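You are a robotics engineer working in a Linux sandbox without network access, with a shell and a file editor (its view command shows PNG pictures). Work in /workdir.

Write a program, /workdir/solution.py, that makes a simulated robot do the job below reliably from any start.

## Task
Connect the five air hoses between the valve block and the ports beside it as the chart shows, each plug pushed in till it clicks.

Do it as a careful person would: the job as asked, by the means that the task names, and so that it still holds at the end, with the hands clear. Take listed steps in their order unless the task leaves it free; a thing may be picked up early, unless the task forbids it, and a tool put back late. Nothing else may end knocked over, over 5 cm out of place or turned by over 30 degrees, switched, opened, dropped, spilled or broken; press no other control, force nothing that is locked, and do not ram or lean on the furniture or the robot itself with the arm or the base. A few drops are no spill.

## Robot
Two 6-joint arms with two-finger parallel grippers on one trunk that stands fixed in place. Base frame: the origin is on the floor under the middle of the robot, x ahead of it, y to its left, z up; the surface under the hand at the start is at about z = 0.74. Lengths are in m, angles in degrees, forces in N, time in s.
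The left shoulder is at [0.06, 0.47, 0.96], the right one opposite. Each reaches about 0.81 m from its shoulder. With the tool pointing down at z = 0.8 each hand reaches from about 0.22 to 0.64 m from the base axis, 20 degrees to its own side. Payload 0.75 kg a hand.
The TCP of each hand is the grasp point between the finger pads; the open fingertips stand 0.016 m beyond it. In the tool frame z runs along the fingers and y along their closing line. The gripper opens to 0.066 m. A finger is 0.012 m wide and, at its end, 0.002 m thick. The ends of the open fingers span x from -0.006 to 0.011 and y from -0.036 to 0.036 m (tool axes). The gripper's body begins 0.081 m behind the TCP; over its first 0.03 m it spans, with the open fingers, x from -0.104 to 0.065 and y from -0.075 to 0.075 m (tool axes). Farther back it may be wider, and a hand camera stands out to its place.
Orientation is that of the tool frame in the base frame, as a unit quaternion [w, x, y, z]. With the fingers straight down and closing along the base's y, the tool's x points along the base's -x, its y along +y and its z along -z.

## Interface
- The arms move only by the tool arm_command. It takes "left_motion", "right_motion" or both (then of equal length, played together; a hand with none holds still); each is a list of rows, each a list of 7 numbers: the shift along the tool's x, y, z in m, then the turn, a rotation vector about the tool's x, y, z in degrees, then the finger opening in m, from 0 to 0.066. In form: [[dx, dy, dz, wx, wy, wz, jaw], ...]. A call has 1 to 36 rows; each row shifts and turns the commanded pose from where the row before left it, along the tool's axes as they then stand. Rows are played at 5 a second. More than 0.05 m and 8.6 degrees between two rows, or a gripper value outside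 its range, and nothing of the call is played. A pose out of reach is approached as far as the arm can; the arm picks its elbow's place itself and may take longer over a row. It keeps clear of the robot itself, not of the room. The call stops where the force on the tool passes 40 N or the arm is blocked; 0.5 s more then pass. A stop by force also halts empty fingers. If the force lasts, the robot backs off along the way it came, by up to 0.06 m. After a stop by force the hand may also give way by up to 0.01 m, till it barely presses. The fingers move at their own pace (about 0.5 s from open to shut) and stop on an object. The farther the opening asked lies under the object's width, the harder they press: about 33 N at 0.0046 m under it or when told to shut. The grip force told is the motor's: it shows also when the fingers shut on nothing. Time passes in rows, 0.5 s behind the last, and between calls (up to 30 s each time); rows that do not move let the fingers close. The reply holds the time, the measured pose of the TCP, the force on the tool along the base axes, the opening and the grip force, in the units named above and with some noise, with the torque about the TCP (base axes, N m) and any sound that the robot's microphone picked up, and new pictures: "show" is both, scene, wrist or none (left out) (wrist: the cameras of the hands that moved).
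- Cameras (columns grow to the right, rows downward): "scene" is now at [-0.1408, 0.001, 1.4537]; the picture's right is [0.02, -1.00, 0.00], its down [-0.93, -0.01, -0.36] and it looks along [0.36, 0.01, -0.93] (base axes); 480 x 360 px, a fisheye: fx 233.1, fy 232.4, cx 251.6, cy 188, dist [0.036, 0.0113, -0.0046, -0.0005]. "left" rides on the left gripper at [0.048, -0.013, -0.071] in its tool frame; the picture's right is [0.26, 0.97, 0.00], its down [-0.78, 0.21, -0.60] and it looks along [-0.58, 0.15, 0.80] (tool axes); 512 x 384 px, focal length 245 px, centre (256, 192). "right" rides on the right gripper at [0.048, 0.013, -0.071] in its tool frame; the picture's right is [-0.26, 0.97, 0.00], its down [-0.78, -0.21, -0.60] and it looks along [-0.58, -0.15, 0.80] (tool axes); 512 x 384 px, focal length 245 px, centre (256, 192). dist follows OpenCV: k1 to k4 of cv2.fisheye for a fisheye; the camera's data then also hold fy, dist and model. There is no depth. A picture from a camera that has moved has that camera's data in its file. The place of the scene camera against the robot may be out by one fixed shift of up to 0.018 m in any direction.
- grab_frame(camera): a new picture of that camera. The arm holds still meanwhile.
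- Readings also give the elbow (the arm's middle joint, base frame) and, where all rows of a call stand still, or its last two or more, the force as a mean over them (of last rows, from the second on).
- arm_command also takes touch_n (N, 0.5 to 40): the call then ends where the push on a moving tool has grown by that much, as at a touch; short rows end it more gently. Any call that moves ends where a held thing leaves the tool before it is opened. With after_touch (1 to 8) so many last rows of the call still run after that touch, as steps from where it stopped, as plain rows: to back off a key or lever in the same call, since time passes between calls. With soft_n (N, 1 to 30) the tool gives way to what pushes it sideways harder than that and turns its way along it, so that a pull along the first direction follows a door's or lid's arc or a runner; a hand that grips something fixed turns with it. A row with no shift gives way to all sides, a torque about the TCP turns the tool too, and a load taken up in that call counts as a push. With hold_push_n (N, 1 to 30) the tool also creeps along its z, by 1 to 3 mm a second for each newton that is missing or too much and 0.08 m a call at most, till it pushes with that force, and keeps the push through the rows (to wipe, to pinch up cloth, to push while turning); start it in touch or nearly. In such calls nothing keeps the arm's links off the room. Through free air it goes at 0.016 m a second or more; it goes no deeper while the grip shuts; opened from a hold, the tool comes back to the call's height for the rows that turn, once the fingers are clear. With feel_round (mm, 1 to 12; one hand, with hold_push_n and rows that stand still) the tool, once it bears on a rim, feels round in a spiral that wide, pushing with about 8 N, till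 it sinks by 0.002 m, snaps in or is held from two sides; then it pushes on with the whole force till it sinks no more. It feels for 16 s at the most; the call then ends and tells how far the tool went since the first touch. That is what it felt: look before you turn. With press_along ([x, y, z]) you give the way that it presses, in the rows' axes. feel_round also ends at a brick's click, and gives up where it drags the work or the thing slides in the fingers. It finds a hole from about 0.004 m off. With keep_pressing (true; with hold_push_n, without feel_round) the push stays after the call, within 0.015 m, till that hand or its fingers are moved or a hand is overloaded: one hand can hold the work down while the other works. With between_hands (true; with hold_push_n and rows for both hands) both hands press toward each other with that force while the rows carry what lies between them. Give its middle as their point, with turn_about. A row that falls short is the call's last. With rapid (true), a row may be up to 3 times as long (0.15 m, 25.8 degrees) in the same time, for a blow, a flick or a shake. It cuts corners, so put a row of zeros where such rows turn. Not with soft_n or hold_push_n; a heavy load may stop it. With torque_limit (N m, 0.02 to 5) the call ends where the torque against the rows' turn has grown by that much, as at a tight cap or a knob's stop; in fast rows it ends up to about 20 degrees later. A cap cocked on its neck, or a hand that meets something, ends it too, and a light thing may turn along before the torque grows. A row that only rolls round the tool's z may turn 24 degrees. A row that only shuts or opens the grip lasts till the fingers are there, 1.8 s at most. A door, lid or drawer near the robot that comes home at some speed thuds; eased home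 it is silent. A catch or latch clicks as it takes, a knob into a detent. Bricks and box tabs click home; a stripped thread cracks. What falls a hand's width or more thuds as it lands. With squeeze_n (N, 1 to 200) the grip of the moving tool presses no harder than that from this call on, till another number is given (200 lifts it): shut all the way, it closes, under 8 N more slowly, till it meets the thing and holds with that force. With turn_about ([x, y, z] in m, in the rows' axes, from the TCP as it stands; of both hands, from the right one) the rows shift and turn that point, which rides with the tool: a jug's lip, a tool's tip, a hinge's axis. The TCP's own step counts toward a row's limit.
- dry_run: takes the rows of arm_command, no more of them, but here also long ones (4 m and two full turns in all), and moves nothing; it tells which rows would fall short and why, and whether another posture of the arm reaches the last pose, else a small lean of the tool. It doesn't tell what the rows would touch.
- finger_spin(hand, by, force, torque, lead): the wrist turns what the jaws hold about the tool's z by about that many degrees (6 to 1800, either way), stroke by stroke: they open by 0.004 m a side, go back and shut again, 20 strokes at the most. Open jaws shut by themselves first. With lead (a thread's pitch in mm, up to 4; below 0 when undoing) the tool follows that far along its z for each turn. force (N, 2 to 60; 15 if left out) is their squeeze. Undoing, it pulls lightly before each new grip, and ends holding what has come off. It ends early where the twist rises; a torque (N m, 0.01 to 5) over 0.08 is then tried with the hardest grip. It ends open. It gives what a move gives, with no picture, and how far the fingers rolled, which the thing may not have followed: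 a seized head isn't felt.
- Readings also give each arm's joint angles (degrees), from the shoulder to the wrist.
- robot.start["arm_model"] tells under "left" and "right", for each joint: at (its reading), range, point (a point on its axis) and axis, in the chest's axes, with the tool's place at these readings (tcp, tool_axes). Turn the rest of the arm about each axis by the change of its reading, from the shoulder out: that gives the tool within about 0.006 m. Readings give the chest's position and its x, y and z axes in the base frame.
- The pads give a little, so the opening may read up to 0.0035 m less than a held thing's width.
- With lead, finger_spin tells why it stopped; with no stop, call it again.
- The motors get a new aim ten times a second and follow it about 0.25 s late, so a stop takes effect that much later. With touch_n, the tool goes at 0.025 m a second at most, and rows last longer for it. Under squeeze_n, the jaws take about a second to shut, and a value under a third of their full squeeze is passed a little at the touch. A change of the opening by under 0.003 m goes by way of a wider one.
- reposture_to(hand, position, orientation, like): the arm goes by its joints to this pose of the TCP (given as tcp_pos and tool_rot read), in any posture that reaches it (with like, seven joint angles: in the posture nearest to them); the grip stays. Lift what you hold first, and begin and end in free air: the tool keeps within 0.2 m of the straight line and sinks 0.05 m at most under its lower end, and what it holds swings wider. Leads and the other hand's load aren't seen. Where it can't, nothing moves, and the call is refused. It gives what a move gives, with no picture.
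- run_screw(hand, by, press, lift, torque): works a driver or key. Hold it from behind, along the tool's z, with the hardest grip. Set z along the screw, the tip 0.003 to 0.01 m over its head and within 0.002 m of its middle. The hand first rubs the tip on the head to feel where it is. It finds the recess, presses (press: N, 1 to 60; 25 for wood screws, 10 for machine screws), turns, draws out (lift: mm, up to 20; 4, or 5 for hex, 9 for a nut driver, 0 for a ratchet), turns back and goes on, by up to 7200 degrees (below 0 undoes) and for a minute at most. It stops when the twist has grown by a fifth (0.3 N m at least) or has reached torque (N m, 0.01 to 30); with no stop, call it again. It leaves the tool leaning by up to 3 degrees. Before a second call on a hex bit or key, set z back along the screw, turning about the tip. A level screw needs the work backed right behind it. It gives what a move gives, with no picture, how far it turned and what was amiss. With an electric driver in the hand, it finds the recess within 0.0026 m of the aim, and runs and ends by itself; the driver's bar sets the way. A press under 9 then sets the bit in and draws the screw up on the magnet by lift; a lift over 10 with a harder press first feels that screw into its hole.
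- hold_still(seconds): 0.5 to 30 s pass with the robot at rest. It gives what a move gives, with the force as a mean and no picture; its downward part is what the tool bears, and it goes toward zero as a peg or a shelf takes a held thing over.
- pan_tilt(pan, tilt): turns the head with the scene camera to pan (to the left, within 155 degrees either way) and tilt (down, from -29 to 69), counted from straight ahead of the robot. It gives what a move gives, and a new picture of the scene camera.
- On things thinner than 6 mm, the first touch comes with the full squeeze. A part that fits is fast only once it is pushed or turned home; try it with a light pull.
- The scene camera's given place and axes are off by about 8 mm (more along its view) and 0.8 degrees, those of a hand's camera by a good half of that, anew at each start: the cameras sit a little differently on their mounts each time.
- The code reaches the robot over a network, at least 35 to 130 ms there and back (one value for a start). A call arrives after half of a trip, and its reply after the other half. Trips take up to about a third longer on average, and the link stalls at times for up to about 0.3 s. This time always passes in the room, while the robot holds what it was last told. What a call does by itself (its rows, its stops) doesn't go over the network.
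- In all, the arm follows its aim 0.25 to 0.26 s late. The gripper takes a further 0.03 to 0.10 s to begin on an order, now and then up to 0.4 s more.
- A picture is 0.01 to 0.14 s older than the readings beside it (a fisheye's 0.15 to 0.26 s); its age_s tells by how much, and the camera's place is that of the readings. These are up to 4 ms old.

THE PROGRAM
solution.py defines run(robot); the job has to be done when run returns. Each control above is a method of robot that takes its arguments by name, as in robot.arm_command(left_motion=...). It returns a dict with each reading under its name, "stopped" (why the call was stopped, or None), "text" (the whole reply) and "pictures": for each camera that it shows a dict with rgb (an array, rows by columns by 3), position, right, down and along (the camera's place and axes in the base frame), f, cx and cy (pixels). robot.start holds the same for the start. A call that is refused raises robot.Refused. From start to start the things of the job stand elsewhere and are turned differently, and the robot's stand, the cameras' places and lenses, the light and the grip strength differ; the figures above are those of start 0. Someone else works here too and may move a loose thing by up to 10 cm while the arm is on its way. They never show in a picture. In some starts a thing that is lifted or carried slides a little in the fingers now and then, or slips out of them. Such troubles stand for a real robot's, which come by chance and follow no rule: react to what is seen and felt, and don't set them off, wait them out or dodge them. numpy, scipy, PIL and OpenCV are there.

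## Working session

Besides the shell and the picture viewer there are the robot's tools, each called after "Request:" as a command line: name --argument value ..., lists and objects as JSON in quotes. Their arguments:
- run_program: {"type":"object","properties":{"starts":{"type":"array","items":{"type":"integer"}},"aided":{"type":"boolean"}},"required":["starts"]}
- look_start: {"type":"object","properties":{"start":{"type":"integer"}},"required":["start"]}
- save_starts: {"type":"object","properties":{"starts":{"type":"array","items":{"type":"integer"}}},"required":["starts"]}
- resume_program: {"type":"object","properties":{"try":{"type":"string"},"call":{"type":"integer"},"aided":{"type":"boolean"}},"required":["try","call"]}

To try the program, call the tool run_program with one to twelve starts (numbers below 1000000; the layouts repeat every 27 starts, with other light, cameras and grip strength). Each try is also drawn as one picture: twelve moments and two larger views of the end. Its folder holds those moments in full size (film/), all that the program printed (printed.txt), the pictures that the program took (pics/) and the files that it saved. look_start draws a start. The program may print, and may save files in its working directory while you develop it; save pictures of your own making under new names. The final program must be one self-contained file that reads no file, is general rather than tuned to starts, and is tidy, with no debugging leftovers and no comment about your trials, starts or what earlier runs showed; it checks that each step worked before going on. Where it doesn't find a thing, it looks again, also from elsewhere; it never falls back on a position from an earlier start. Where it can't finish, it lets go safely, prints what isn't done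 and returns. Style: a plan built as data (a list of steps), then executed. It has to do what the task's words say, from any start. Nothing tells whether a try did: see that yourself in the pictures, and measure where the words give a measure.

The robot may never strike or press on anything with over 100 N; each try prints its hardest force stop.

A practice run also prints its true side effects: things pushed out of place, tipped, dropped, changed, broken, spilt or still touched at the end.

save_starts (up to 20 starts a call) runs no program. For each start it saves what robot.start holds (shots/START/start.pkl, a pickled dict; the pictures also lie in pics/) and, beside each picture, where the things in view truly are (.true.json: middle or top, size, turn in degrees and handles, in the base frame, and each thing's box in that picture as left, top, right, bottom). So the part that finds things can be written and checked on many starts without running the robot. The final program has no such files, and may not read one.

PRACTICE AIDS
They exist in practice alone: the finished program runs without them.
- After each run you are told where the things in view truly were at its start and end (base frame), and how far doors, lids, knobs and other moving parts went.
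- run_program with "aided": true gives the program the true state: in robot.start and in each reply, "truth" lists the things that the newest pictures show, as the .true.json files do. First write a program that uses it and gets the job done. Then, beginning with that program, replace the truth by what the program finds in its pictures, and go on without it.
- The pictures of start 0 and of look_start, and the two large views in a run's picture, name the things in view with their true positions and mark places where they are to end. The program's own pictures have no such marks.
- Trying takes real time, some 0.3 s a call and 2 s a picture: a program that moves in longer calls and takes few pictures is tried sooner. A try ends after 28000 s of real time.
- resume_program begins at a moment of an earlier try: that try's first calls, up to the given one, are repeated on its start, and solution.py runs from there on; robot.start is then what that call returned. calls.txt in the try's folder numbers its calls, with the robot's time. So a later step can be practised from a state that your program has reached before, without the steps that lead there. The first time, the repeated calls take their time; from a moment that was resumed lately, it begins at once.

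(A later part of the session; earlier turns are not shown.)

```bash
            view = self.travel(hand, pose, jaw=WIDE, look=True)
            for ahead in (0.15, 0.20, 0.11, 0.26):
                expected = Pose([x + ahead, 0, TABLE + PORT_HEIGHT])
                seen = search_panel(view, expected, [0.04, 0.12, 0.012, 4, 4, 5], Pose(view.tool.p))
                if seen:
                    self.sightings.append((hand, view.q, seen.inv() * view.tool))
                    self.panel = fit_faults(self.hands, self.sightings, self.panel or Pose(seen.p))
                    return
        raise Stuck(f"the {hand.name} camera did not find the ports")

    def calibrate(self, name):
        """Learns the lens, the camera's seat and the arm's faults from several looks at the ports."""
        hand, looks = next(hand for hand in self.hands if hand.name == name), []
        for y, yaw, pitch, lean, distance in CALIBRATION_LOOKS:
            R = self.panel.R @ attitude(yaw * hand.side, pitch, lean * hand.side)
            back = R @ (unit([-0.36, 0, 0.93]) * distance + hand.mount.p * [1, 0, 1])
            poses = (Pose(self.panel(Y * (y + more) * hand.side) - back, R) for more in np.arange(0, 0.2, 0.03))
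            pose = next((pose for pose in poses if hand.ease(pose) > 4), None)
            if pose is None:
                continue
            view = hand.go(pose, look=True) if looks else self.travel(hand, pose, jaw=WIDE, look=True)
            seen = search_panel(view, self.panel, [0.015] * 3 + [4] * 3, Pose(view.tool.p))
            if seen:
                looks.append((view, view.pose.inv() * seen))
                self.sightings.append((hand, view.q, seen.inv() * view.tool))
                self.panel = fit_faults(self.hands, self.sightings, self.panel)
        if len(looks) < 2:
            raise Stuck(f"the {hand.name} camera saw the ports too seldom")
        spread = [0.02] * 3 + [5] * 3
        for view, seen in looks:
            fit_outline(view, panel_outline(), view.pose * seen, spread + [0.04], pivot=view.pose, reaches=(3, 3, 2))
        hand.focal = np.median([view.focal for view, _ in looks], 0)
        find_mount(hand, hand.finger_views)
        self.sightings = [sighting for sighting in self.sightings if sighting[0] is not hand]
        for view, seen in looks:
            hand.place(view)
            seen = fit_outline(view, panel_outline(), view.pose * seen, spread, pivot=view.pose, reaches=(7, 5, 3, 2))[0]
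            self.sightings.append((hand, view.q, seen.inv() * view.tool))
        self.panel = fit_faults(self.hands, self.sightings, self.panel)

    def table_masks(self, view):
        """Hides the fixture and the seated plugs in a view, and sorts the rest by colour."""
        for low, high in self.boxes():
            low = np.add(low, X * 0.004)
            hide(view, self.panel, low + (high - low) * (lattice((0.5, 0.25), (0.5, 0.05), (0.5, 0.25)) + 0.5), 1)
        return colour_masks(view)

    def search_from(self, station, colours):
        """Looks down at the table, notes where hoses cover it, and returns (colour, quality, plug) of those seen."""
        x, y, height, yaw = station
        place = self.panel([x, y, height])
        hand = self.hands[int(place[1] < 0)]
        view = self.travel(hand, Pose(place, attitude(yaw - 10 * hand.side)), jaw=WIDE, look=True)
        masks = self.table_masks(view)
        pixels = view.project(self.panel(self.cells))
        seen = view.shows(pixels) & (np.abs(self.cells[..., 1] - y) < 0.25)
        for colour, mask in masks.items():
            self.cover[colour][seen] = view.read(pixels, cv2.blur(mask, (3, 3)))[seen] > 0.3
        window = self.panel * Pose([-0.135, np.clip(y, -0.27, 0.27), PLUG_RADIUS - PORT_HEIGHT])
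        return [(colour, *found) for colour in colours for found in find_plugs(view, masks[colour], colour, window, (0.195, 0.21))]

    def loose_count(self, colour):
        return 2 - list(self.taken.values()).count(colour)

    def survey(self, colours):
        """Searches the table till the loose plugs of these colours are seen; first where they last were."""
        hints = [self.panel.inv()(plug.p)[1] for colour in colours for plug in self.last_seen[colour]]
        first = sorted(STATIONS, key=lambda station: min([abs(station[1] - y) > 0.085 for y in hints], default=0))
        found = {colour: [] for colour in colours}
        for count, station in enumerate(first + MORE_STATIONS, 1):
            for colour, quality, plug in self.search_from(station, colours):
                rivals = [fit for fit in found[colour] if np.linalg.norm(fit[1].p - plug.p) < 0.015]
                others = [fit for fit in found[colour] if fit not in rivals]
                found[colour] = sorted(others + [max(rivals + [(quality, plug)], key=lambda fit: fit[0])], key=lambda fit: -fit[0])
            sure = 0.72 if count < len(STATIONS) else 0.62
            if all(sum(quality > sure for quality, _ in found[colour]) >= self.loose_count(colour) for colour in colours):
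                break
        for colour in colours:
            self.last_seen[colour] = [plug for _, plug in found[colour][:self.loose_count(colour)]]
        return {colour: self.last_seen[colour] for colour in colours}

    def spot(self, view, colour, expected):
        """The plug of this colour that lies nearest to the expected pose in a close view."""
        window = Pose([*expected.p[:2], TABLE + PLUG_RADIUS])
        found = find_plugs(view, self.table_masks(view)[colour], colour, window, (0.07, 0.07))
        if not found:
            raise Stuck(f"the {colour} plug is no longer where it was seen")
        return min((plug for _, plug in found), key=lambda plug: np.linalg.norm(plug.p - expected.p))

    def shows_seated(self, view, colour, port):
        """Whether a view shows a plug of this colour home in the port."""
        panel = track_panel(view, self.panel, 0.005, [0.002] * 3 + [0.5] * 3, [*self.taken, port])[0]
        expected = panel * Pose(port_place(port) - X * BODY[-1, 0])
        plug, met = fit_outline(view, plug_outline(colour), expected, [0.003, 0.001, 0.001, 12, 2, 2], reaches=(7, 4, 2))
        return met > 0.3 and (expected.inv() * plug).p[0] > -0.004 and body_share(view, colour_masks(view)[colour], plug) > 0.2
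E
cat > src/i_job.py <<'E'


# ---------------------------------------------------------------- the job

# Plugs that lie nearer than this to the faces would end up under the connected ones.
FRONT_ZONE = 0.07
CARRY_HEIGHT = TABLE + 0.072
# The way to a port: (gap before it, height over it) of the plug's tip at each look.
APPROACH = [(0.055, 0.033), (0.022, 0.008), (0.008, 0.0)]


class Job(Bench):
    """The handling of the plugs."""

    def __init__(self, robot):
        super().__init__(robot)
        self.troubles = (Stuck, robot.Refused)
        self.holder, self.held = None, None
        self.misses, self.chance = 0, np.random.default_rng(0)

    def mating(self, panel, port, held, roll, gap, rise=0.0):
        """The tool's pose that holds the plug's tip `gap` before a port."""
        return panel * Pose(port_place(port) - TIP + [-gap, 0, rise], turn(X * roll)) * held.inv()

    def best_roll(self, hand, port, held):
        """The cost and the roll of the easiest way to push a plug, held so, into a port."""
        options = []
        for roll in (0, -10, 10, -20, 20, -30, 30):
            home, before = (self.mating(self.panel, port, held, roll, *at) for at in ((-0.013, 0), APPROACH[0]))
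            ease, room = min(hand.ease(home), hand.ease(before) + 3), self.clearance(home, 0.024)
            if ease > 0 and room > 0:
                options.append((0.03 * abs(roll) + 0.3 * max(0, 7 - ease) + 300 * max(0, 0.004 - room), roll))
        return min(options, default=(np.inf, 0))

    def twists_hose(self, grasp, port, side):
        """Whether the wrist would have to turn the plug the wrong way round to face the port."""
        hand, roll = grasp.hand, self.best_roll(grasp.hand, port, grasp.held)[1]
        goal = self.mating(self.panel, port, grasp.held, roll, *APPROACH[0])
        path = np.linspace(hand.joints_for(goal), hand.joints_for(grasp.shut), 10)
        noses = np.array([(hand.pose_at(q) * grasp.held).R[:, 0] for q in path])
        heading = np.unwrap([heading_of(nose) for nose in noses], period=360)[-1]
        return not -100 < heading * side < 260 or np.abs(noses[:, 2]).max() > 0.7

    def grasps(self, plug, goal=None, like=None):
        """Ways to take a plug as (cost, fit for the goal, grasp), the best first. A goal is (port, side of its hose)."""
        options = []
        styles = [(like.hand, like.flip, like.pitch)] if like else product(self.hands, (0, 180), (22, 32, 42, 10, 0, -12))
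        for hand, flip, pitch in styles:
            onward = np.inf
            if goal and not flip and pitch > 15:
                onward = self.best_roll(hand, goal[0], Pose(SEAT, attitude(0, pitch).T))[0]
            for lean, jaw in product(like.lean + np.array([0, -3, 3]) if like else (0, -10, 10, -20, 20, -30, 30),
                                     (0.032, 0.027, 0.023)):
                grasp = Grasp(hand, plug, flip, pitch, lean, jaw)
                ease = min(hand.ease(grasp.open), hand.ease(grasp.open.shifted(grasp.up * 0.045)) + 2) + (3 if like else 0)
                room = self.clearance(grasp.open, jaw)
                if ease < 0 or room < -0.008:
                    continue
                cost = 0.06 * abs(lean) + 0.02 * abs(pitch - (22 if onward < np.inf else 5)) + 100 * (0.032 - jaw) + flip / 360
                cost += 0.25 * max(0, 7 - ease) + 400 * max(0, 0.004 - room) + 400 * max(0, -room)
                options.append([cost + (min(onward, 4) if goal else 0), onward < np.inf, grasp])
        for option in sorted(options, key=lambda option: option[0]):
            if option[1]:
                if not self.twists_hose(option[2], *goal):
                    break
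                option[:2] = option[0] + 4, False
        return sorted(options, key=lambda option: option[0])

    def choose_grasp(self, plug, goal=None, like=None):
        """The best grasp; after misses, one of the nearly best, so that the next try differs."""
        options = self.grasps(plug, goal, like)
        if not options:
            raise Stuck("no hand can get at the plug")
        return min(options, key=lambda option: option[0] + min(self.misses, 3) * self.chance.random())[1:]

    def pick(self, colour, plug, goal=None):
        """Takes hold of a plug and lifts it. Tells whether it is held well enough for the goal."""
        for _ in range(3):
            fit, grasp = self.choose_grasp(plug, goal)
            hand = grasp.hand
            view = self.travel(hand, grasp.open.shifted(grasp.up * 0.045), grasp.up, jaw=grasp.jaw + 0.01, look=True)
            before, plug = plug, self.spot(view, colour, plug)
            if np.linalg.norm(plug.p - before.p) < 0.015 and plug.R[:, 0] @ before.R[:, 0] > 0.96:
                break
        else:
            raise Stuck(f"the {colour} plug was not seen twice in the same place")
        grasp = self.choose_grasp(plug, like=grasp)[1]
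        above = grasp.open.shifted(grasp.up * 0.019)
        hand.go(above, jaw=grasp.jaw, pace=0.3)
        hand.settle(above, grasp.jaw / 6 - 0.0026, grasp.up)
        hand.go(grasp.open, pace=0.07, touch=12)
        if (hand.pose.p - grasp.open.p) @ grasp.up > 0.008:
            raise Stuck(f"something beside the {colour} plug is in the fingers' way")
        self.holder, self.held = hand, grasp.held
        hand.go(grasp.shut, jaw=0, rest=4, free=False)
        if not 0.011 < hand.opening < 0.0185:
            raise Stuck(f"the fingers did not close on the {colour} plug alone")
        view = hand.go(hand.pose.shifted(grasp.up * 0.03), pace=0.4, free=False, look=True)
        self.check_grip()
        held, met = track_held(view, colour, grasp.held, 0.008)
        if met < 0.4:
            return False
        self.held = held
        return fit and self.holds_well(goal[0])

    def check_grip(self):
        if self.holder.opening < 0.011:
            raise Stuck("the plug slipped out of the fingers")

    def holds_well(self, port):
        """Whether the plug sits deep enough between the pads, and so that the hand can bring it home."""
        tip = self.held.inv()(finger_hull(0)[:4].mean(0))
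        return tip[2] < -0.002 and abs(tip[0]) < 0.011 and self.best_roll(self.holder, port, self.held)[0] < np.inf

    def carry(self, pose, height, **options):
        """Brings the held plug to a tool pose, at a height and clear of the blocks."""
        hand, via = self.holder, []
        for end in (hand.pose, pose):
            x, y, _ = self.panel.inv()(end.p)
            via.append([*self.panel([min(x, -0.08), y, 0])[:2], max(height, end.p[2])])
        view = hand.go(pose, via, pace=0.6, **options)
        self.check_grip()
        return view

    def free_places(self, colour, plug):
        """Poses for a plug on the open table, the least crowded and nearest first."""
        here = self.panel.inv() * plug
        covered = np.any([cover for other, cover in self.cover.items() if other != colour], 0)
        space = ndi.distance_transform_edt(~covered) * CELL
        anchors = [port_place(port) - X * 0.06 for port, taken in self.taken.items() if taken == colour]
        heading, options = heading_of(here.R[:, 0]), []
        for x, y, swing in product(np.arange(-0.22, -0.09, 0.012), np.arange(-0.36, 0.34, 0.02), (0, 45, 90)):
            pose = Pose([x, y, PLUG_RADIUS - PORT_HEIGHT], turn(Z * (heading - np.sign(heading) * swing)))
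            if swing > abs(heading) or any(np.linalg.norm(pose.p - anchor) > 0.36 for anchor in anchors):
                continue
            index = np.rint((pose(np.outer([-0.025, -0.01, 0.005, 0.02], X)) - self.cells[0, 0]) / CELL).astype(int)
            crowding = np.maximum(0, 0.028 - space[index[:, 0], index[:, 1]]).mean()
            options.append((150 * crowding + 8 * abs(x - here.p[0]) + 15 * abs(y - here.p[1]) + swing / 30, self.panel * pose))
        return [pose for _, pose in sorted(options, key=lambda option: option[0])]

    def set_down(self, colour, goal=None):
        """Lays the held plug on a free place, from which it can be taken for the goal if there is one."""
        hand, held = self.holder, self.held
        plug, choice, tried = hand.pose * held, None, []
        for place in self.free_places(colour, plug):
            if any(np.linalg.norm(place.p - other.p) < 0.06 and place.R[:, 0] @ other.R[:, 0] > 0.9 for other in tried):
                continue
            tools = [place * Pose(Z * 0.004, turn(X * lean)) * held.inv() for lean in (0, -15, 15)]
            tools = [tool for tool in tools if hand.ease(tool) > 0 and abs(hand.joints_for(tool)[5] - hand.q[5]) < 200]
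            if not tools:
                continue
            tried.append(place)
            choice = choice or (place, tools[0])
            if not goal or any(fit and cost < 3 for cost, fit, _ in self.grasps(place, goal)[:1]):
                choice = place, tools[0]
                break
        if choice is None:
            raise Stuck("there is no free place for the plug")
        place, tool = choice
        near = np.linalg.norm(place.p - plug.p) < 0.13 and not self.taken
        self.carry(tool.shifted(Z * 0.025), TABLE + 0.04 if near else CARRY_HEIGHT)
        hand.go(tool, pace=0.1, touch=10)
        self.last_seen[colour] = self.last_seen[colour] + [place]
        self.release(Z * 0.04)

    def release(self, retreat):
        hand, self.holder = self.holder, None
        hand.grip(max(0.026, hand.opening + 0.007))
        return hand.go(hand.pose.shifted(retreat), pace=0.4, free=False, look=True)

    def aim_at(self, view, colour, port, panel):
        """Measures anew where the plug sits in the fingers and, past it, where the port is."""
        held, met = track_held(view, colour, self.held, 0.005)
        if met > 0.35:
            self.held = held
        hide(view, view.tool * self.held, lathe(PROFILE, 8))
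        for taken in self.taken:
            hide(view, panel * Pose(port_place(taken) - X * BODY[-1, 0]), lathe(PROFILE[:7], 8))
        seen, met = track_panel(view, panel, 0.005, [0.002] * 3 + [0.5] * 3, self.taken)
        return seen if met > 0.35 else panel

    def push_home(self, colour, port):
        """Brings the held plug to a port and pushes it in. Tells whether it clicked; if not, it is still held."""
        hand, panel = self.holder, self.panel
        roll = self.best_roll(hand, port, self.held)[1]

        def before(gap, rise=0.0):
            return self.mating(panel, port, self.held, roll, gap, rise)

        panel = self.aim_at(self.carry(before(*APPROACH[0]), CARRY_HEIGHT, look=True), colour, port, panel)
        for force in (15, 18, 22):
            for gap, rise in APPROACH[1:]:
                if not self.holds_well(port):
                    return False
                panel = self.aim_at(hand.go(before(gap, rise), pace=0.3, look=True), colour, port, panel)
            inward = panel.R[:, 0]
            hand.go(before(0.004))
            hand.settle(before(0.004), 0.0015, inward)
            if hand.press(inward, force):
                return True
            depth = (panel.inv() * hand.pose * self.held)(TIP)[0]
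            if depth > 0.004 and hand.press(inward, force + 6):
                return True
            held_fast = hand.go(hand.pose.shifted(inward * -0.018), pace=0.05, touch=14)
            self.check_grip()
            panel = self.aim_at(hand.look(), colour, port, panel)
            if held_fast and (panel.inv() * hand.pose * self.held)(TIP)[0] > 0.011:
                return True
        return False

    def connect_end(self, colour, ports):
        """Takes one loose plug of a hose to its port, or at least to a better place."""
        left, right = sorted(ports, key=lambda port: -port_place(port)[1])
        plugs = sorted(self.survey([colour])[colour], key=lambda plug: -plug.p[1])
        goals = [goal for goal in ((left, 1), (right, -1)) if goal[0] not in self.taken]
        if not plugs:
            raise Stuck(f"no loose {colour} plug is to be seen")
        if len(plugs) == 2:
            # The end goes first that draws the hose out, rather than bunching it up.
            end = int(np.argmax([np.linalg.norm(self.panel(port_place(port)) - other.p)
                                 for (port, _), other in zip(goals, plugs[::-1])]))
            end = (end + self.misses // 3) % 2
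            plug, goal = plugs[end], goals[end]
        else:
            plug, hose = plugs[0], self.cells[self.cover[colour]]
            goal = goals[-1 if (hose[:, 1] > self.panel.inv()(plug.p)[1]).sum() > len(hose) / 2 else 0]
        if self.pick(colour, plug, goal) and self.push_home(colour, goal[0]):
            up = (self.holder.pose * self.held).R[:, 2]
            self.taken[goal[0]], self.misses = colour, 0
            self.last_seen[colour].remove(plug)
            if not self.shows_seated(self.release(up * 0.035 - self.panel.R[:, 0] * 0.012), colour, goal[0]):
                self.check_port(goal[0])
        else:
            self.set_down(colour, goal)

    def check_port(self, port):
        """Looks at a connected port from up to three sides, and counts it as open if its plug is not home."""
        place = self.panel(port_place(port) + [-0.06, 0, 0.07])
        hand = self.hands[int(place[1] < 0)]
        for yaw in (-10, -35, 15):
            pose = Pose(place + Y * -0.001 * yaw * hand.side, attitude(yaw * hand.side, 30))
            if hand.ease(pose) > -4 and self.shows_seated(self.travel(hand, pose, jaw=WIDE, look=True), self.taken[port], port):
                return
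        del self.taken[port]

    def let_go(self):
        """Lays down what a hand may still hold, right where it is, and opens."""
        hand = self.holder
        if hand is None:
            return
        if hand.opening > 0.002 and hand.pose.p[2] > TABLE + 0.025:
            back = self.panel.R[:, 0] * min(0, -0.1 - self.panel.inv()(hand.pose.p)[0])
            for shift in (back, Z * (TABLE + 0.022 - hand.pose.p[2])):
                if hand.ease(hand.pose.shifted(shift)) > -8:
                    hand.go(hand.pose.shifted(shift), pace=0.15, touch=12)
        self.release(hand.pose.R[:, 2] * -0.03)

    def attempt(self, action, *arguments):
        """Runs an action; after trouble, leaves the hands empty for the next one."""
        try:
            action(*arguments)
            return True
        except self.troubles as trouble:
            print(f"  trouble: {trouble}")
            self.misses += 1
            if action != self.let_go:
                self.attempt(self.let_go)
            return False

    def draw_back(self, colour, plug):
        self.pick(colour, plug)
        self.set_down(colour)
        self.misses = 0

    def clear_front(self):
        """Draws the plugs that lie close before the blocks out onto the open table."""
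        for _ in range(5):
            near = [(colour, plug) for colour, plugs in self.survey(list(TINTS)).items() for plug in plugs
                    if self.panel.inv()(plug.p)[0] > -FRONT_ZONE]
            if not near:
                return
            for colour, plug in sorted(near, key=lambda item: item[1].p[0]):
                self.attempt(self.draw_back, colour, plug)
        raise Stuck("a plug may still lie close before the blocks")

    def connect(self, colour, *ports):
        self.misses = 0
        for _ in range(12):
            if self.loose_count(colour):
                self.attempt(self.connect_end, colour, ports)
        if self.loose_count(colour):
            raise Stuck(f"the {colour} hose is not connected")

    def check_ports(self):
        for port in PORT_NAMES:
            if port in self.taken:
                self.check_port(port)

    def withdraw(self):
        self.let_go()
        for hand in self.hands:
            self.park(hand)


# ---------------------------------------------------------------- the plan

CHART = [("white", "1", "SUCK"), ("blue", "2", "FOLD"), ("red", "3", "BACK"), ("yellow", "4", "EJECT"), ("green", "5", "BLOW")]


def build_plan():
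    """Steps as (action, arguments, whether the rest depends on it)."""
    connections = [("connect", line, False) for line in CHART]
    return [("find_panel", (), True), ("calibrate", ("right",), True), ("calibrate", ("left",), True),
            ("clear_front", (), False), *connections, ("check_ports", (), False), *connections]


def run(robot):
    job = Job(robot)
    for action, arguments, essential in build_plan():
        if not job.attempt(getattr(job, action), *arguments) and essential:
            break
    job.attempt(job.withdraw)
    for colour, *ports in CHART:
        missing = [port for port in ports if job.taken.get(port) != colour]
        print(f"{colour} hose: " + (f"NOT connected to port {' and '.join(missing)}" if missing else "connected"))
E
cat > dbg.py <<'E'


# ======== development harness
import pickle, contextlib, time, traceback, sys
np.set_printoptions(precision=4, suppress=True, linewidth=170)
class Tap:
    def __init__(s, robot):
        s.r, s.start, s.Refused, s.log, s.truth = robot, robot.start, robot.Refused, [], []
    def __getattr__(s, n):
        def f(**k):
            rep = getattr(s.r, n)(**k); s.log.append((n, k, rep))
            if rep.get('truth'): s.truth = rep['truth']
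            if rep.get('stopped') or rep.get('heard'): say('!', rep.get('heard'), (rep.get('stopped') or '')[:110], rep.get('stops so far', ''))
            return rep
        return f
VIEWS = []; DEPTH = [0]
def say(*a): print('%4d' % len(TAP.log), '  ' * DEPTH[0], *a)
def mm(v): return (np.array(v)*1000).round(1)
def keep(tag, v, **k):
    c = lambda x: ('Pose', x.p, x.R) if isinstance(x, Pose) else x
    VIEWS.append(dict(tag=tag, call=len(TAP.log), pose=c(v.pose), tool=c(v.tool), focal=v.focal, opening=v.opening, q=v.q, **{a: c(b) for a, b in k.items()}))
def short(x):
    if isinstance(x, Pose):
        e = JOB.panel.inv() * x if JOB.panel else x
        return '<%.0f %.0f %.1f h%.0f t%.0f>' % (*(e.p * 1000 + [0, 0, 45]), heading_of(e.R[:, 0]), np.degrees(e.R[2, 0]))
    if isinstance(x, Grasp): return f'G({x.hand.name[0]} f{x.flip} p{x.pitch} l{x.lean} j{x.jaw} room{JOB.clearance(x.open,x.jaw)*1000:.0f} ease{x.hand.ease(x.open):.0f})'
    if isinstance(x, Hand): return x.name
    if isinstance(x, View): return ''
    if isinstance(x, (list, tuple)): return '(' + ' '.join(short(y) for y in x) + ')'
    if isinstance(x, dict): return ' '.join(f'{k}:{short(y)}' for k, y in x.items())
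    if isinstance(x, (float, np.floating)): return '%.3g' % x
    return str(x)
def truly(colour, p):
    T = [t for t in TAP.truth if t['name'] == colour + ' hose plug']
    if not T: return ''
    t = min(T, key=lambda t: np.linalg.norm(t['centre'] - p.p))
    return f"err{mm(p([.002,0,0]) - t['centre'])} {(heading_of(p.R[:,0]) - t['yaw']) % 180 - 90:.0f} tilt{t.get('tilt')}"
def wrap(cls, name, enter=False, after=None):
    f = getattr(cls, name)
    def g(s, *a, **k):
        if enter: say(name, short(a)); DEPTH[0] += 1
        try: r = f(s, *a, **k)
        except Stuck:
            if name == 'spot': keep('nospot', a[0], colour=a[1], plug=a[2], panel=s.panel, taken=dict(s.taken))
            raise
        finally: DEPTH[0] -= enter
        x = after(s, r, *a, **k) if after else short(r)
        if x and x != 'None': say(name, '->', x)
        return r
    setattr(cls, name, g)
def hooks():
    init = Job.__init__
    def i2(s, r):
        global JOB
        JOB = s; init(s, r)
    Job.__init__ = i2
    view = Hand.view
    def v2(s):
        global LAST
        LAST = view(s); return LAST
    Hand.view = v2
    G = globals(); MET = {}
    for n in ('track_held', 'track_panel'):
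        def t(*a, f=G[n], n=n, **k):
            r = f(*a, **k); MET[n] = round(r[1], 2); return r
        G[n] = t
    def cal(s, r, name):
        h = s.hands[name == 'right']; e = [h.pose_at(q).gap_to(s.panel*t)*[1000,1000,1000,1,1,1] for g, q, t in s.sightings if g is h]
        return f'{name} n{len(e)} panel {s.panel.p} {turn_of(s.panel.R)[2]:.1f} f{h.focal[0]:.1f} mount{mm(h.mount.p)} faults{h.faults[:7].round(1)} max{np.abs(e).max(0).round(1)}'
    def sf(s, r, st, colours):
        keep('survey', LAST, panel=s.panel, station=st, taken=dict(s.taken), found=[(c, q, p.p, p.R) for c, q, p in r])
        return short(st[:2]) + ' ' + ' '.join(f'{c[0]}{q:.2f}{short(p)}' for c, q, p in r)
    def spot(s, r, v, c, ex):
        keep('spot', v, colour=c, plug=r, panel=s.panel, taken=dict(s.taken)); return short(r) + ' ' + truly(c, r)
    def heldtxt(s): return f"held{mm(s.held.p)} p{np.degrees(np.arcsin(s.held.R[2,0])):.0f} met{MET.get('track_held')} open{s.holder.opening}"
    def pick(s, r, c, *a):
        keep('held', LAST, colour=c, plug=LAST.tool * s.held); return f'{r} {heldtxt(s)} {truly(c, LAST.tool * s.held)}'
    def aim(s, r, v, c, port, panel):
        keep('aim', v, colour=c, plug=v.tool * s.held, panel=r, port=port, taken=dict(s.taken))
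        return f"tip{mm((r.inv() * v.tool * s.held)(TIP) - port_place(port))} d{mm(r(port_place(port)) - panel(port_place(port)))} met{MET['track_panel']} {heldtxt(s)}"
    def press(s, r, *a):
        e = (JOB.panel.inv() * s.pose * JOB.held)(TIP); e[1] -= PORT_Y[np.abs(PORT_Y - e[1]).argmin()]
        return f"{r} tip{mm(e)} {s.reply['time'] - TAP.log[-2][2]['time']:.1f}s F{s.force}"
    def seated(s, r, v, c, port): keep('seated', v, colour=c, port=port, panel=s.panel, taken=dict(s.taken), ok=r); return '' if r else f'{port} {r}'
    def go(s, r, pose, *a, **k):
        e = s.pose.gap_to(pose)
        if k.get('touch') or k.get('jaw') == 0 or np.linalg.norm(e[:3]) > .007 or np.linalg.norm(e[3:]) > 4:
            return f"{r if k.get('touch') else ''} off{mm(-e[:3])} {np.linalg.norm(e[3:]):.0f} F{s.force} open{s.opening}" + (f' q{s.q.round()} want{s.joints_for(pose).round()}' if np.linalg.norm(e[:3]) > .012 else '')
    wrap(Job, 'calibrate', after=cal); wrap(Job, 'search_from', after=sf); wrap(Job, 'spot', after=spot); wrap(Job, 'choose_grasp')
    wrap(Job, 'pick', True, pick); wrap(Job, 'aim_at', after=aim); wrap(Hand, 'press', after=press); wrap(Job, 'shows_seated', after=seated); wrap(Hand, 'go', after=go)
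    wrap(Job, 'set_down', True, lambda s, r, c, *a: short(s.last_seen[c][-1])); wrap(Job, 'push_home', True); wrap(Job, 'let_go', True); wrap(Job, 'check_ports', True)
    for n in ('drag_hose', 'read_chart'):
        if hasattr(Job, n): wrap(Job, n, True)
main = run
def run(robot):
    global TAP
    TAP = Tap(robot); hooks(); t0 = time.time()
    try:
        with open('out.txt', 'w', buffering=1) as f, contextlib.redirect_stdout(f):
            main(TAP); print('real', round(time.time() - t0), 'cpu', round(time.process_time()))
    finally:
        pickle.dump(VIEWS, open('views.pkl', 'wb'))
        pickle.dump([('start', {}, robot.start)] + TAP.log, open('log.pkl', 'wb'))
E
cat > mk.sh <<'E'
cd /workdir; cat src/*.py dbg.py > solution.py; python -m py_compile solution.py
E
sh mk.sh; df -h /workdir | tail -1; du -sh runs; cat > fake.py <<'E'
# kinematic stand-in for smoke tests of the planners
import runpy,pickle,time,numpy as np
G=runpy.run_path('/workdir/solution.py'); globals().update(G)
class R: start=pickle.load(open('/workdir/shots/4/start.pkl','rb')); Refused=KeyError
job=Job(R); G['short'].__globals__['JOB']=job
if __name__=='__main__':
  for off in ((0,0),(.05,-.15),(0,.1)):
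    job.panel=Pose([.511+off[0],-.02+off[1],.785]); print(off)
    for port in PORT_NAMES: print('  ',port,[[short(job.best_roll(h,port,Pose(SEAT,attitude(0,p).T))) for p in (22,32,42)] for h in job.hands])
    for x,y,hd,goal in ((-.015,.08,82,('1',1)),(-.013,.31,90,None),(-.02,-.1,-90,None),(-.24,.3,90,('4',1)),(-.1,-.15,-90,('2',-1)),(-.12,-.35,-90,('SUCK',-1))):
        t=time.time(); o=job.grasps(job.panel*Pose([x,y,-.037],turn(Z*hd)),goal); print('  ',x,y,goal,short(o[:2]),round(time.time()-t,1))
E
python fake.py
```

```text
/dev/vda        252G  1.8G   80G   3% /
368M	runs
```

```bash
cd /workdir && sed -i "s/globals().update(G)/globals().update({k:v for k,v in G.items() if k[0]!='_'})/" fake.py && python fake.py | sed "s/(inf 0)/-/g; s/'//g"
```

```text
(0, 0)
   FOLD [[(0 0), (0 0), (0 0)], [-, -, -]]
   BACK [[(0 0), (0 0), (0 0)], [-, -, -]]
   1 [[(0 0), (0 0), (0 0)], [-, (2.13 30), (1.43 30)]]
   2 [[(0.3 -10), (0 0), (0 0)], [(1.54 20), (0.6 20), (0.532 10)]]
   3 [[(1.54 -20), (0.551 -10), (0.3 -10)], [(0.3 10), (0 0), (0 0)]]
   4 [[-, (1.86 -30), (1.18 -30)], [(0 0), (0 0), (0 0)]]
   5 [[-, -, -], [(0 0), (0 0), (0 0)]]
   SUCK [[-, -, -], [(0 0), (0 0), (0 0)]]
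   BLOW [[-, -, -], [(0 0), (0 0), (0 0)]]
   EJECT [[-, -, -], [(0 0), (0.3 -10), (0.3 -10)]]
   -0.015 0.08 (1, 1) ((4.99 True G(l f0 p22 l-30 j0.023 room3 ease0)) (4.99 True G(l f0 p22 l-30 j0.027 room2 ease0))) 0.4
   -0.013 0.31 None ((1.3 False G(l f0 p0 l-20 j0.032 room4 ease15)) (1.54 False G(l f0 p-12 l-20 j0.032 room4 ease7))) 0.4
   -0.02 -0.1 None ((2.4 False G(r f180 p10 l-30 j0.032 room5 ease12)) (2.4 False G(r f180 p0 l-30 j0.032 room5 ease20))) 0.4
   -0.24 0.3 (4, 1) ((1.66 True G(l f0 p42 l0 j0.032 room162 ease7)) (2.06 True G(l f0 p32 l0 j0.032 room162 ease9))) 0.4
   -0.1 -0.15 (2, -1) ((0.8 True G(r f0 p32 l0 j0.032 room22 ease9)) (1.3 True G(r f0 p32 l0 j0.027 room22 ease9))) 0.4
   -0.12 -0.35 (SUCK, -1) ((0 True G(r f0 p22 l0 j0.032 room42 ease31)) (0.2 True G(r f0 p32 l0 j0.032 room42 ease24))) 0.4
(0.05, -0.15)
   FOLD [[(0 0), (0 0), (0 0)], [-, -, -]]
   BACK [[(0.9 -30), (0.6 -20), (0.6 -20)], [(1.95 20), (0.828 20), (0.6 20)]]
   1 [[-, -, -], [(0 0), (0 0), (0 0)]]
   2 [[-, -, -], [(0 0), (0 0), (0 0)]]
   3 [[-, -, -], [(0 0), (0 0), (0 0)]]
   4 [[-, -, -], [(0 0), (0 0), (0 0)]]
   5 [[-, -, -], [(0 0), (0 0), (0 0)]]
   SUCK [[-, -, -], [(0 0), (0.284 0), (0.3 -10)]]
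   BLOW [[-, -, -], [(0 0), (0.3 -10), (0.6 -20)]]
   EJECT [[-, -, -], [(0 0), (0.6 -20), (0.9 30)]]
   -0.015 0.08 (1, 1) ((3.27 True G(r f0 p22 l-30 j0.023 room3 ease7)) (3.32 True G(r f0 p22 l-30 j0.027 room2 ease7))) 0.5
   -0.013 0.31 None ((1.3 False G(l f0 p0 l-20 j0.032 room4 ease13)) (1.54 False G(l f0 p-12 l-20 j0.032 room4 ease17))) 0.4
   -0.02 -0.1 None ((1.9 False G(r f0 p0 l30 j0.032 room5 ease10)) (2.4 False G(r f0 p0 l30 j0.027 room6 ease10))) 0.4
   -0.24 0.3 (4, 1) ((0.4 True G(r f0 p42 l0 j0.032 room162 ease7)) (0.8 True G(r f0 p32 l-10 j0.032 room174 ease8))) 0.5
   -0.1 -0.15 (2, -1) ((0 True G(r f0 p22 l0 j0.032 room22 ease23)) (0.2 True G(r f0 p32 l0 j0.032 room22 ease19))) 0.4
   -0.12 -0.35 (SUCK, -1) ((0 True G(r f0 p22 l0 j0.032 room42 ease32)) (0.484 True G(r f0 p32 l0 j0.032 room42 ease29))) 0.4
(0, 0.1)
   FOLD [[(0 0), (0.3 10), (0.3 10)], [-, -, -]]
   BACK [[(0 0), (0 0), (0 0)], [-, -, -]]
   1 [[(0 0), (0 0), (0 0)], [-, -, -]]
   2 [[(0 0), (0 0), (0 0)], [-, -, -]]
   3 [[(0 0), (0 0), (0 0)], [-, (2.73 30), (2.01 30)]]
   4 [[(0 0), (0 0), (0 0)], [(1.63 30), (0.6 20), (0.6 20)]]
   5 [[(0.896 -10), (0.3 -10), (0.3 -10)], [(0.3 10), (0.209 0), (0 0)]]
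   SUCK [[-, -, -], [(0 0), (0 0), (0 0)]]
   BLOW [[-, -, -], [(0 0), (0 0), (0 0)]]
   EJECT [[-, -, -], [(0 0), (0 0), (0 0)]]
   -0.015 0.08 (1, 1) ((4.45 True G(l f0 p22 l-30 j0.023 room3 ease2)) (4.51 True G(l f0 p22 l-30 j0.027 room2 ease2))) 0.5
   -0.013 0.31 None ((1.3 False G(l f0 p0 l-20 j0.032 room4 ease8)) (1.54 False G(l f0 p-12 l-20 j0.032 room4 ease9))) 0.4
   -0.02 -0.1 None ((2.09 False G(r f0 p0 l30 j0.032 room5 ease6)) (2.14 False G(r f0 p-12 l30 j0.032 room5 ease8))) 0.4
   -0.24 0.3 (4, 1) ((0 True G(l f0 p22 l0 j0.032 room162 ease16)) (0.2 True G(l f0 p32 l0 j0.032 room162 ease10))) 0.4
   -0.1 -0.15 (2, -1) ((0.514 True G(l f0 p42 l0 j0.032 room22 ease7)) (0.8 True G(l f0 p32 l10 j0.032 room34 ease9))) 0.4
   -0.12 -0.35 (SUCK, -1) ((0 True G(r f0 p22 l0 j0.032 room42 ease27)) (0.2 True G(r f0 p32 l0 j0.032 room42 ease22))) 0.5
```

Request:
run_program --starts '[0,4]' --aided true

```text
start 0: the program ran to its end; ended at 1078 s after 392 calls; force stops 0; side effects: none; picture: runs/012_start0/film.png
truly, at the start (base frame, m): blue air hose middle [0.455, 0.072, 0.743]; blue hose plug middle [0.475, 0.304, 0.748], turned 173.0 degrees; blue hose plug middle [0.431, -0.159, 0.748], turned 176.0 degrees; white air hose middle [0.461, -0.173, 0.743]; white hose plug middle [0.496, 0.058, 0.748], turned 172.0 degrees; white hose plug middle [0.427, -0.403, 0.748], turned 172.0 degrees; red air hose middle [0.425, 0.092, 0.744]; red hose plug middle [0.377, 0.32, 0.748], turned -167.0 degrees; red hose plug middle [0.481, -0.134, 0.748], turned -165.0 degrees; green air hose middle [0.347, -0.064, 0.743]; green hose plug middle [0.335, 0.168, 0.748], turned -177.0 degrees; green hose plug middle [0.359, -0.297, 0.748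], turned -177.0 degrees; yellow air hose middle [0.291, -0.002, 0.743]; yellow hose plug middle [0.286, 0.231, 0.748], turned -179.0 degrees; yellow hose plug middle [0.295, -0.235, 0.748], turned -179.0 degrees
truly, at the end (base frame, m): blue air hose middle [0.39, 0.129, 0.759]; blue hose plug middle [0.499, 0.025, 0.785], turned -88.0 degrees; white air hose middle [0.397, -0.067, 0.76]; white hose plug middle [0.499, 0.07, 0.785], turned 90.0 degrees; red air hose middle [0.382, 0.068, 0.761]; red hose plug middle [0.498, 0.155, 0.785], turned 91.0 degrees; red hose plug middle [0.499, -0.02, 0.784], turned -90.0 degrees; green air hose middle [0.38, -0.183, 0.762]; green hose plug middle [0.499, -0.109, 0.785], turned 88.0 degrees; yellow air hose middle [0.394, -0.193, 0.761]; yellow hose plug middle [0.499, -0.064, 0.785], turned 89.0 degrees; yellow hose plug middle [0.498, -0.325, 0.785], turned -90.0 degrees; red-banded pack middle [0.307, -0.574, 0.765], turned 0.0 degrees; blue-banded pack middle [0.392, -0.574, 0.765], turned 0.0 degrees; yellow-banded pack middle [0.477, -0.574, 0.765], turned 0.0 degrees; five-cup stack middle [0.52, 0.63, 0.773], turned -115.0 degrees

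start 4: the program ran to its end; ended at 1008 s after 351 calls; force stops 2, the hardest at 40 N; side effects: none; picture: runs/012_start4/film.png
truly, at the start (base frame, m): blue air hose middle [0.469, 0.085, 0.743]; blue hose plug middle [0.473, 0.318, 0.748], turned 179.0 degrees; blue hose plug middle [0.465, -0.148, 0.748], turned 179.0 degrees; white air hose middle [0.433, -0.165, 0.743]; white hose plug middle [0.455, 0.067, 0.748], turned 178.0 degrees; white hose plug middle [0.401, -0.396, 0.748], turned 172.0 degrees; red air hose middle [0.431, 0.0, 0.744]; red hose plug middle [0.423, 0.233, 0.748], turned -179.0 degrees; red hose plug middle [0.466, -0.228, 0.748], turned -159.0 degrees; green air hose middle [0.354, 0.042, 0.743]; green hose plug middle [0.326, 0.274, 0.748], turned -173.0 degrees; green hose plug middle [0.383, -0.189, 0.748], turned -173.0 degrees; yellow air hose middle [0.278, 0.062, 0.743]; yellow hose plug middle [0.281, 0.295, 0.748], turned 179.0 degrees; yellow hose plug middle [0.276, -0.171, 0.748], turned 179.0 degrees
truly, at the end (base frame, m): blue air hose middle [0.403, 0.149, 0.767]; blue hose plug middle [0.499, 0.025, 0.785], turned -90.0 degrees; white air hose middle [0.396, -0.065, 0.759]; white hose plug middle [0.499, 0.07, 0.785], turned 90.0 degrees; red air hose middle [0.385, 0.062, 0.758]; red hose plug middle [0.499, 0.155, 0.785], turned 90.0 degrees; red hose plug middle [0.499, -0.02, 0.785], turned -90.0 degrees; green air hose middle [0.381, -0.179, 0.76]; green hose plug middle [0.499, -0.11, 0.785], turned 89.0 degrees; green hose plug middle [0.499, -0.26, 0.785], turned -90.0 degrees; yellow air hose middle [0.394, -0.196, 0.763]; yellow hose plug middle [0.499, -0.065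, 0.785], turned 90.0 degrees; yellow hose plug middle [0.499, -0.325, 0.785], turned -89.0 degrees; red-banded pack middle [0.307, -0.574, 0.765], turned 0.0 degrees; blue-banded pack middle [0.392, -0.574, 0.765], turned 0.0 degrees; yellow-banded pack middle [0.477, -0.574, 0.765], turned 0.0 degrees
```

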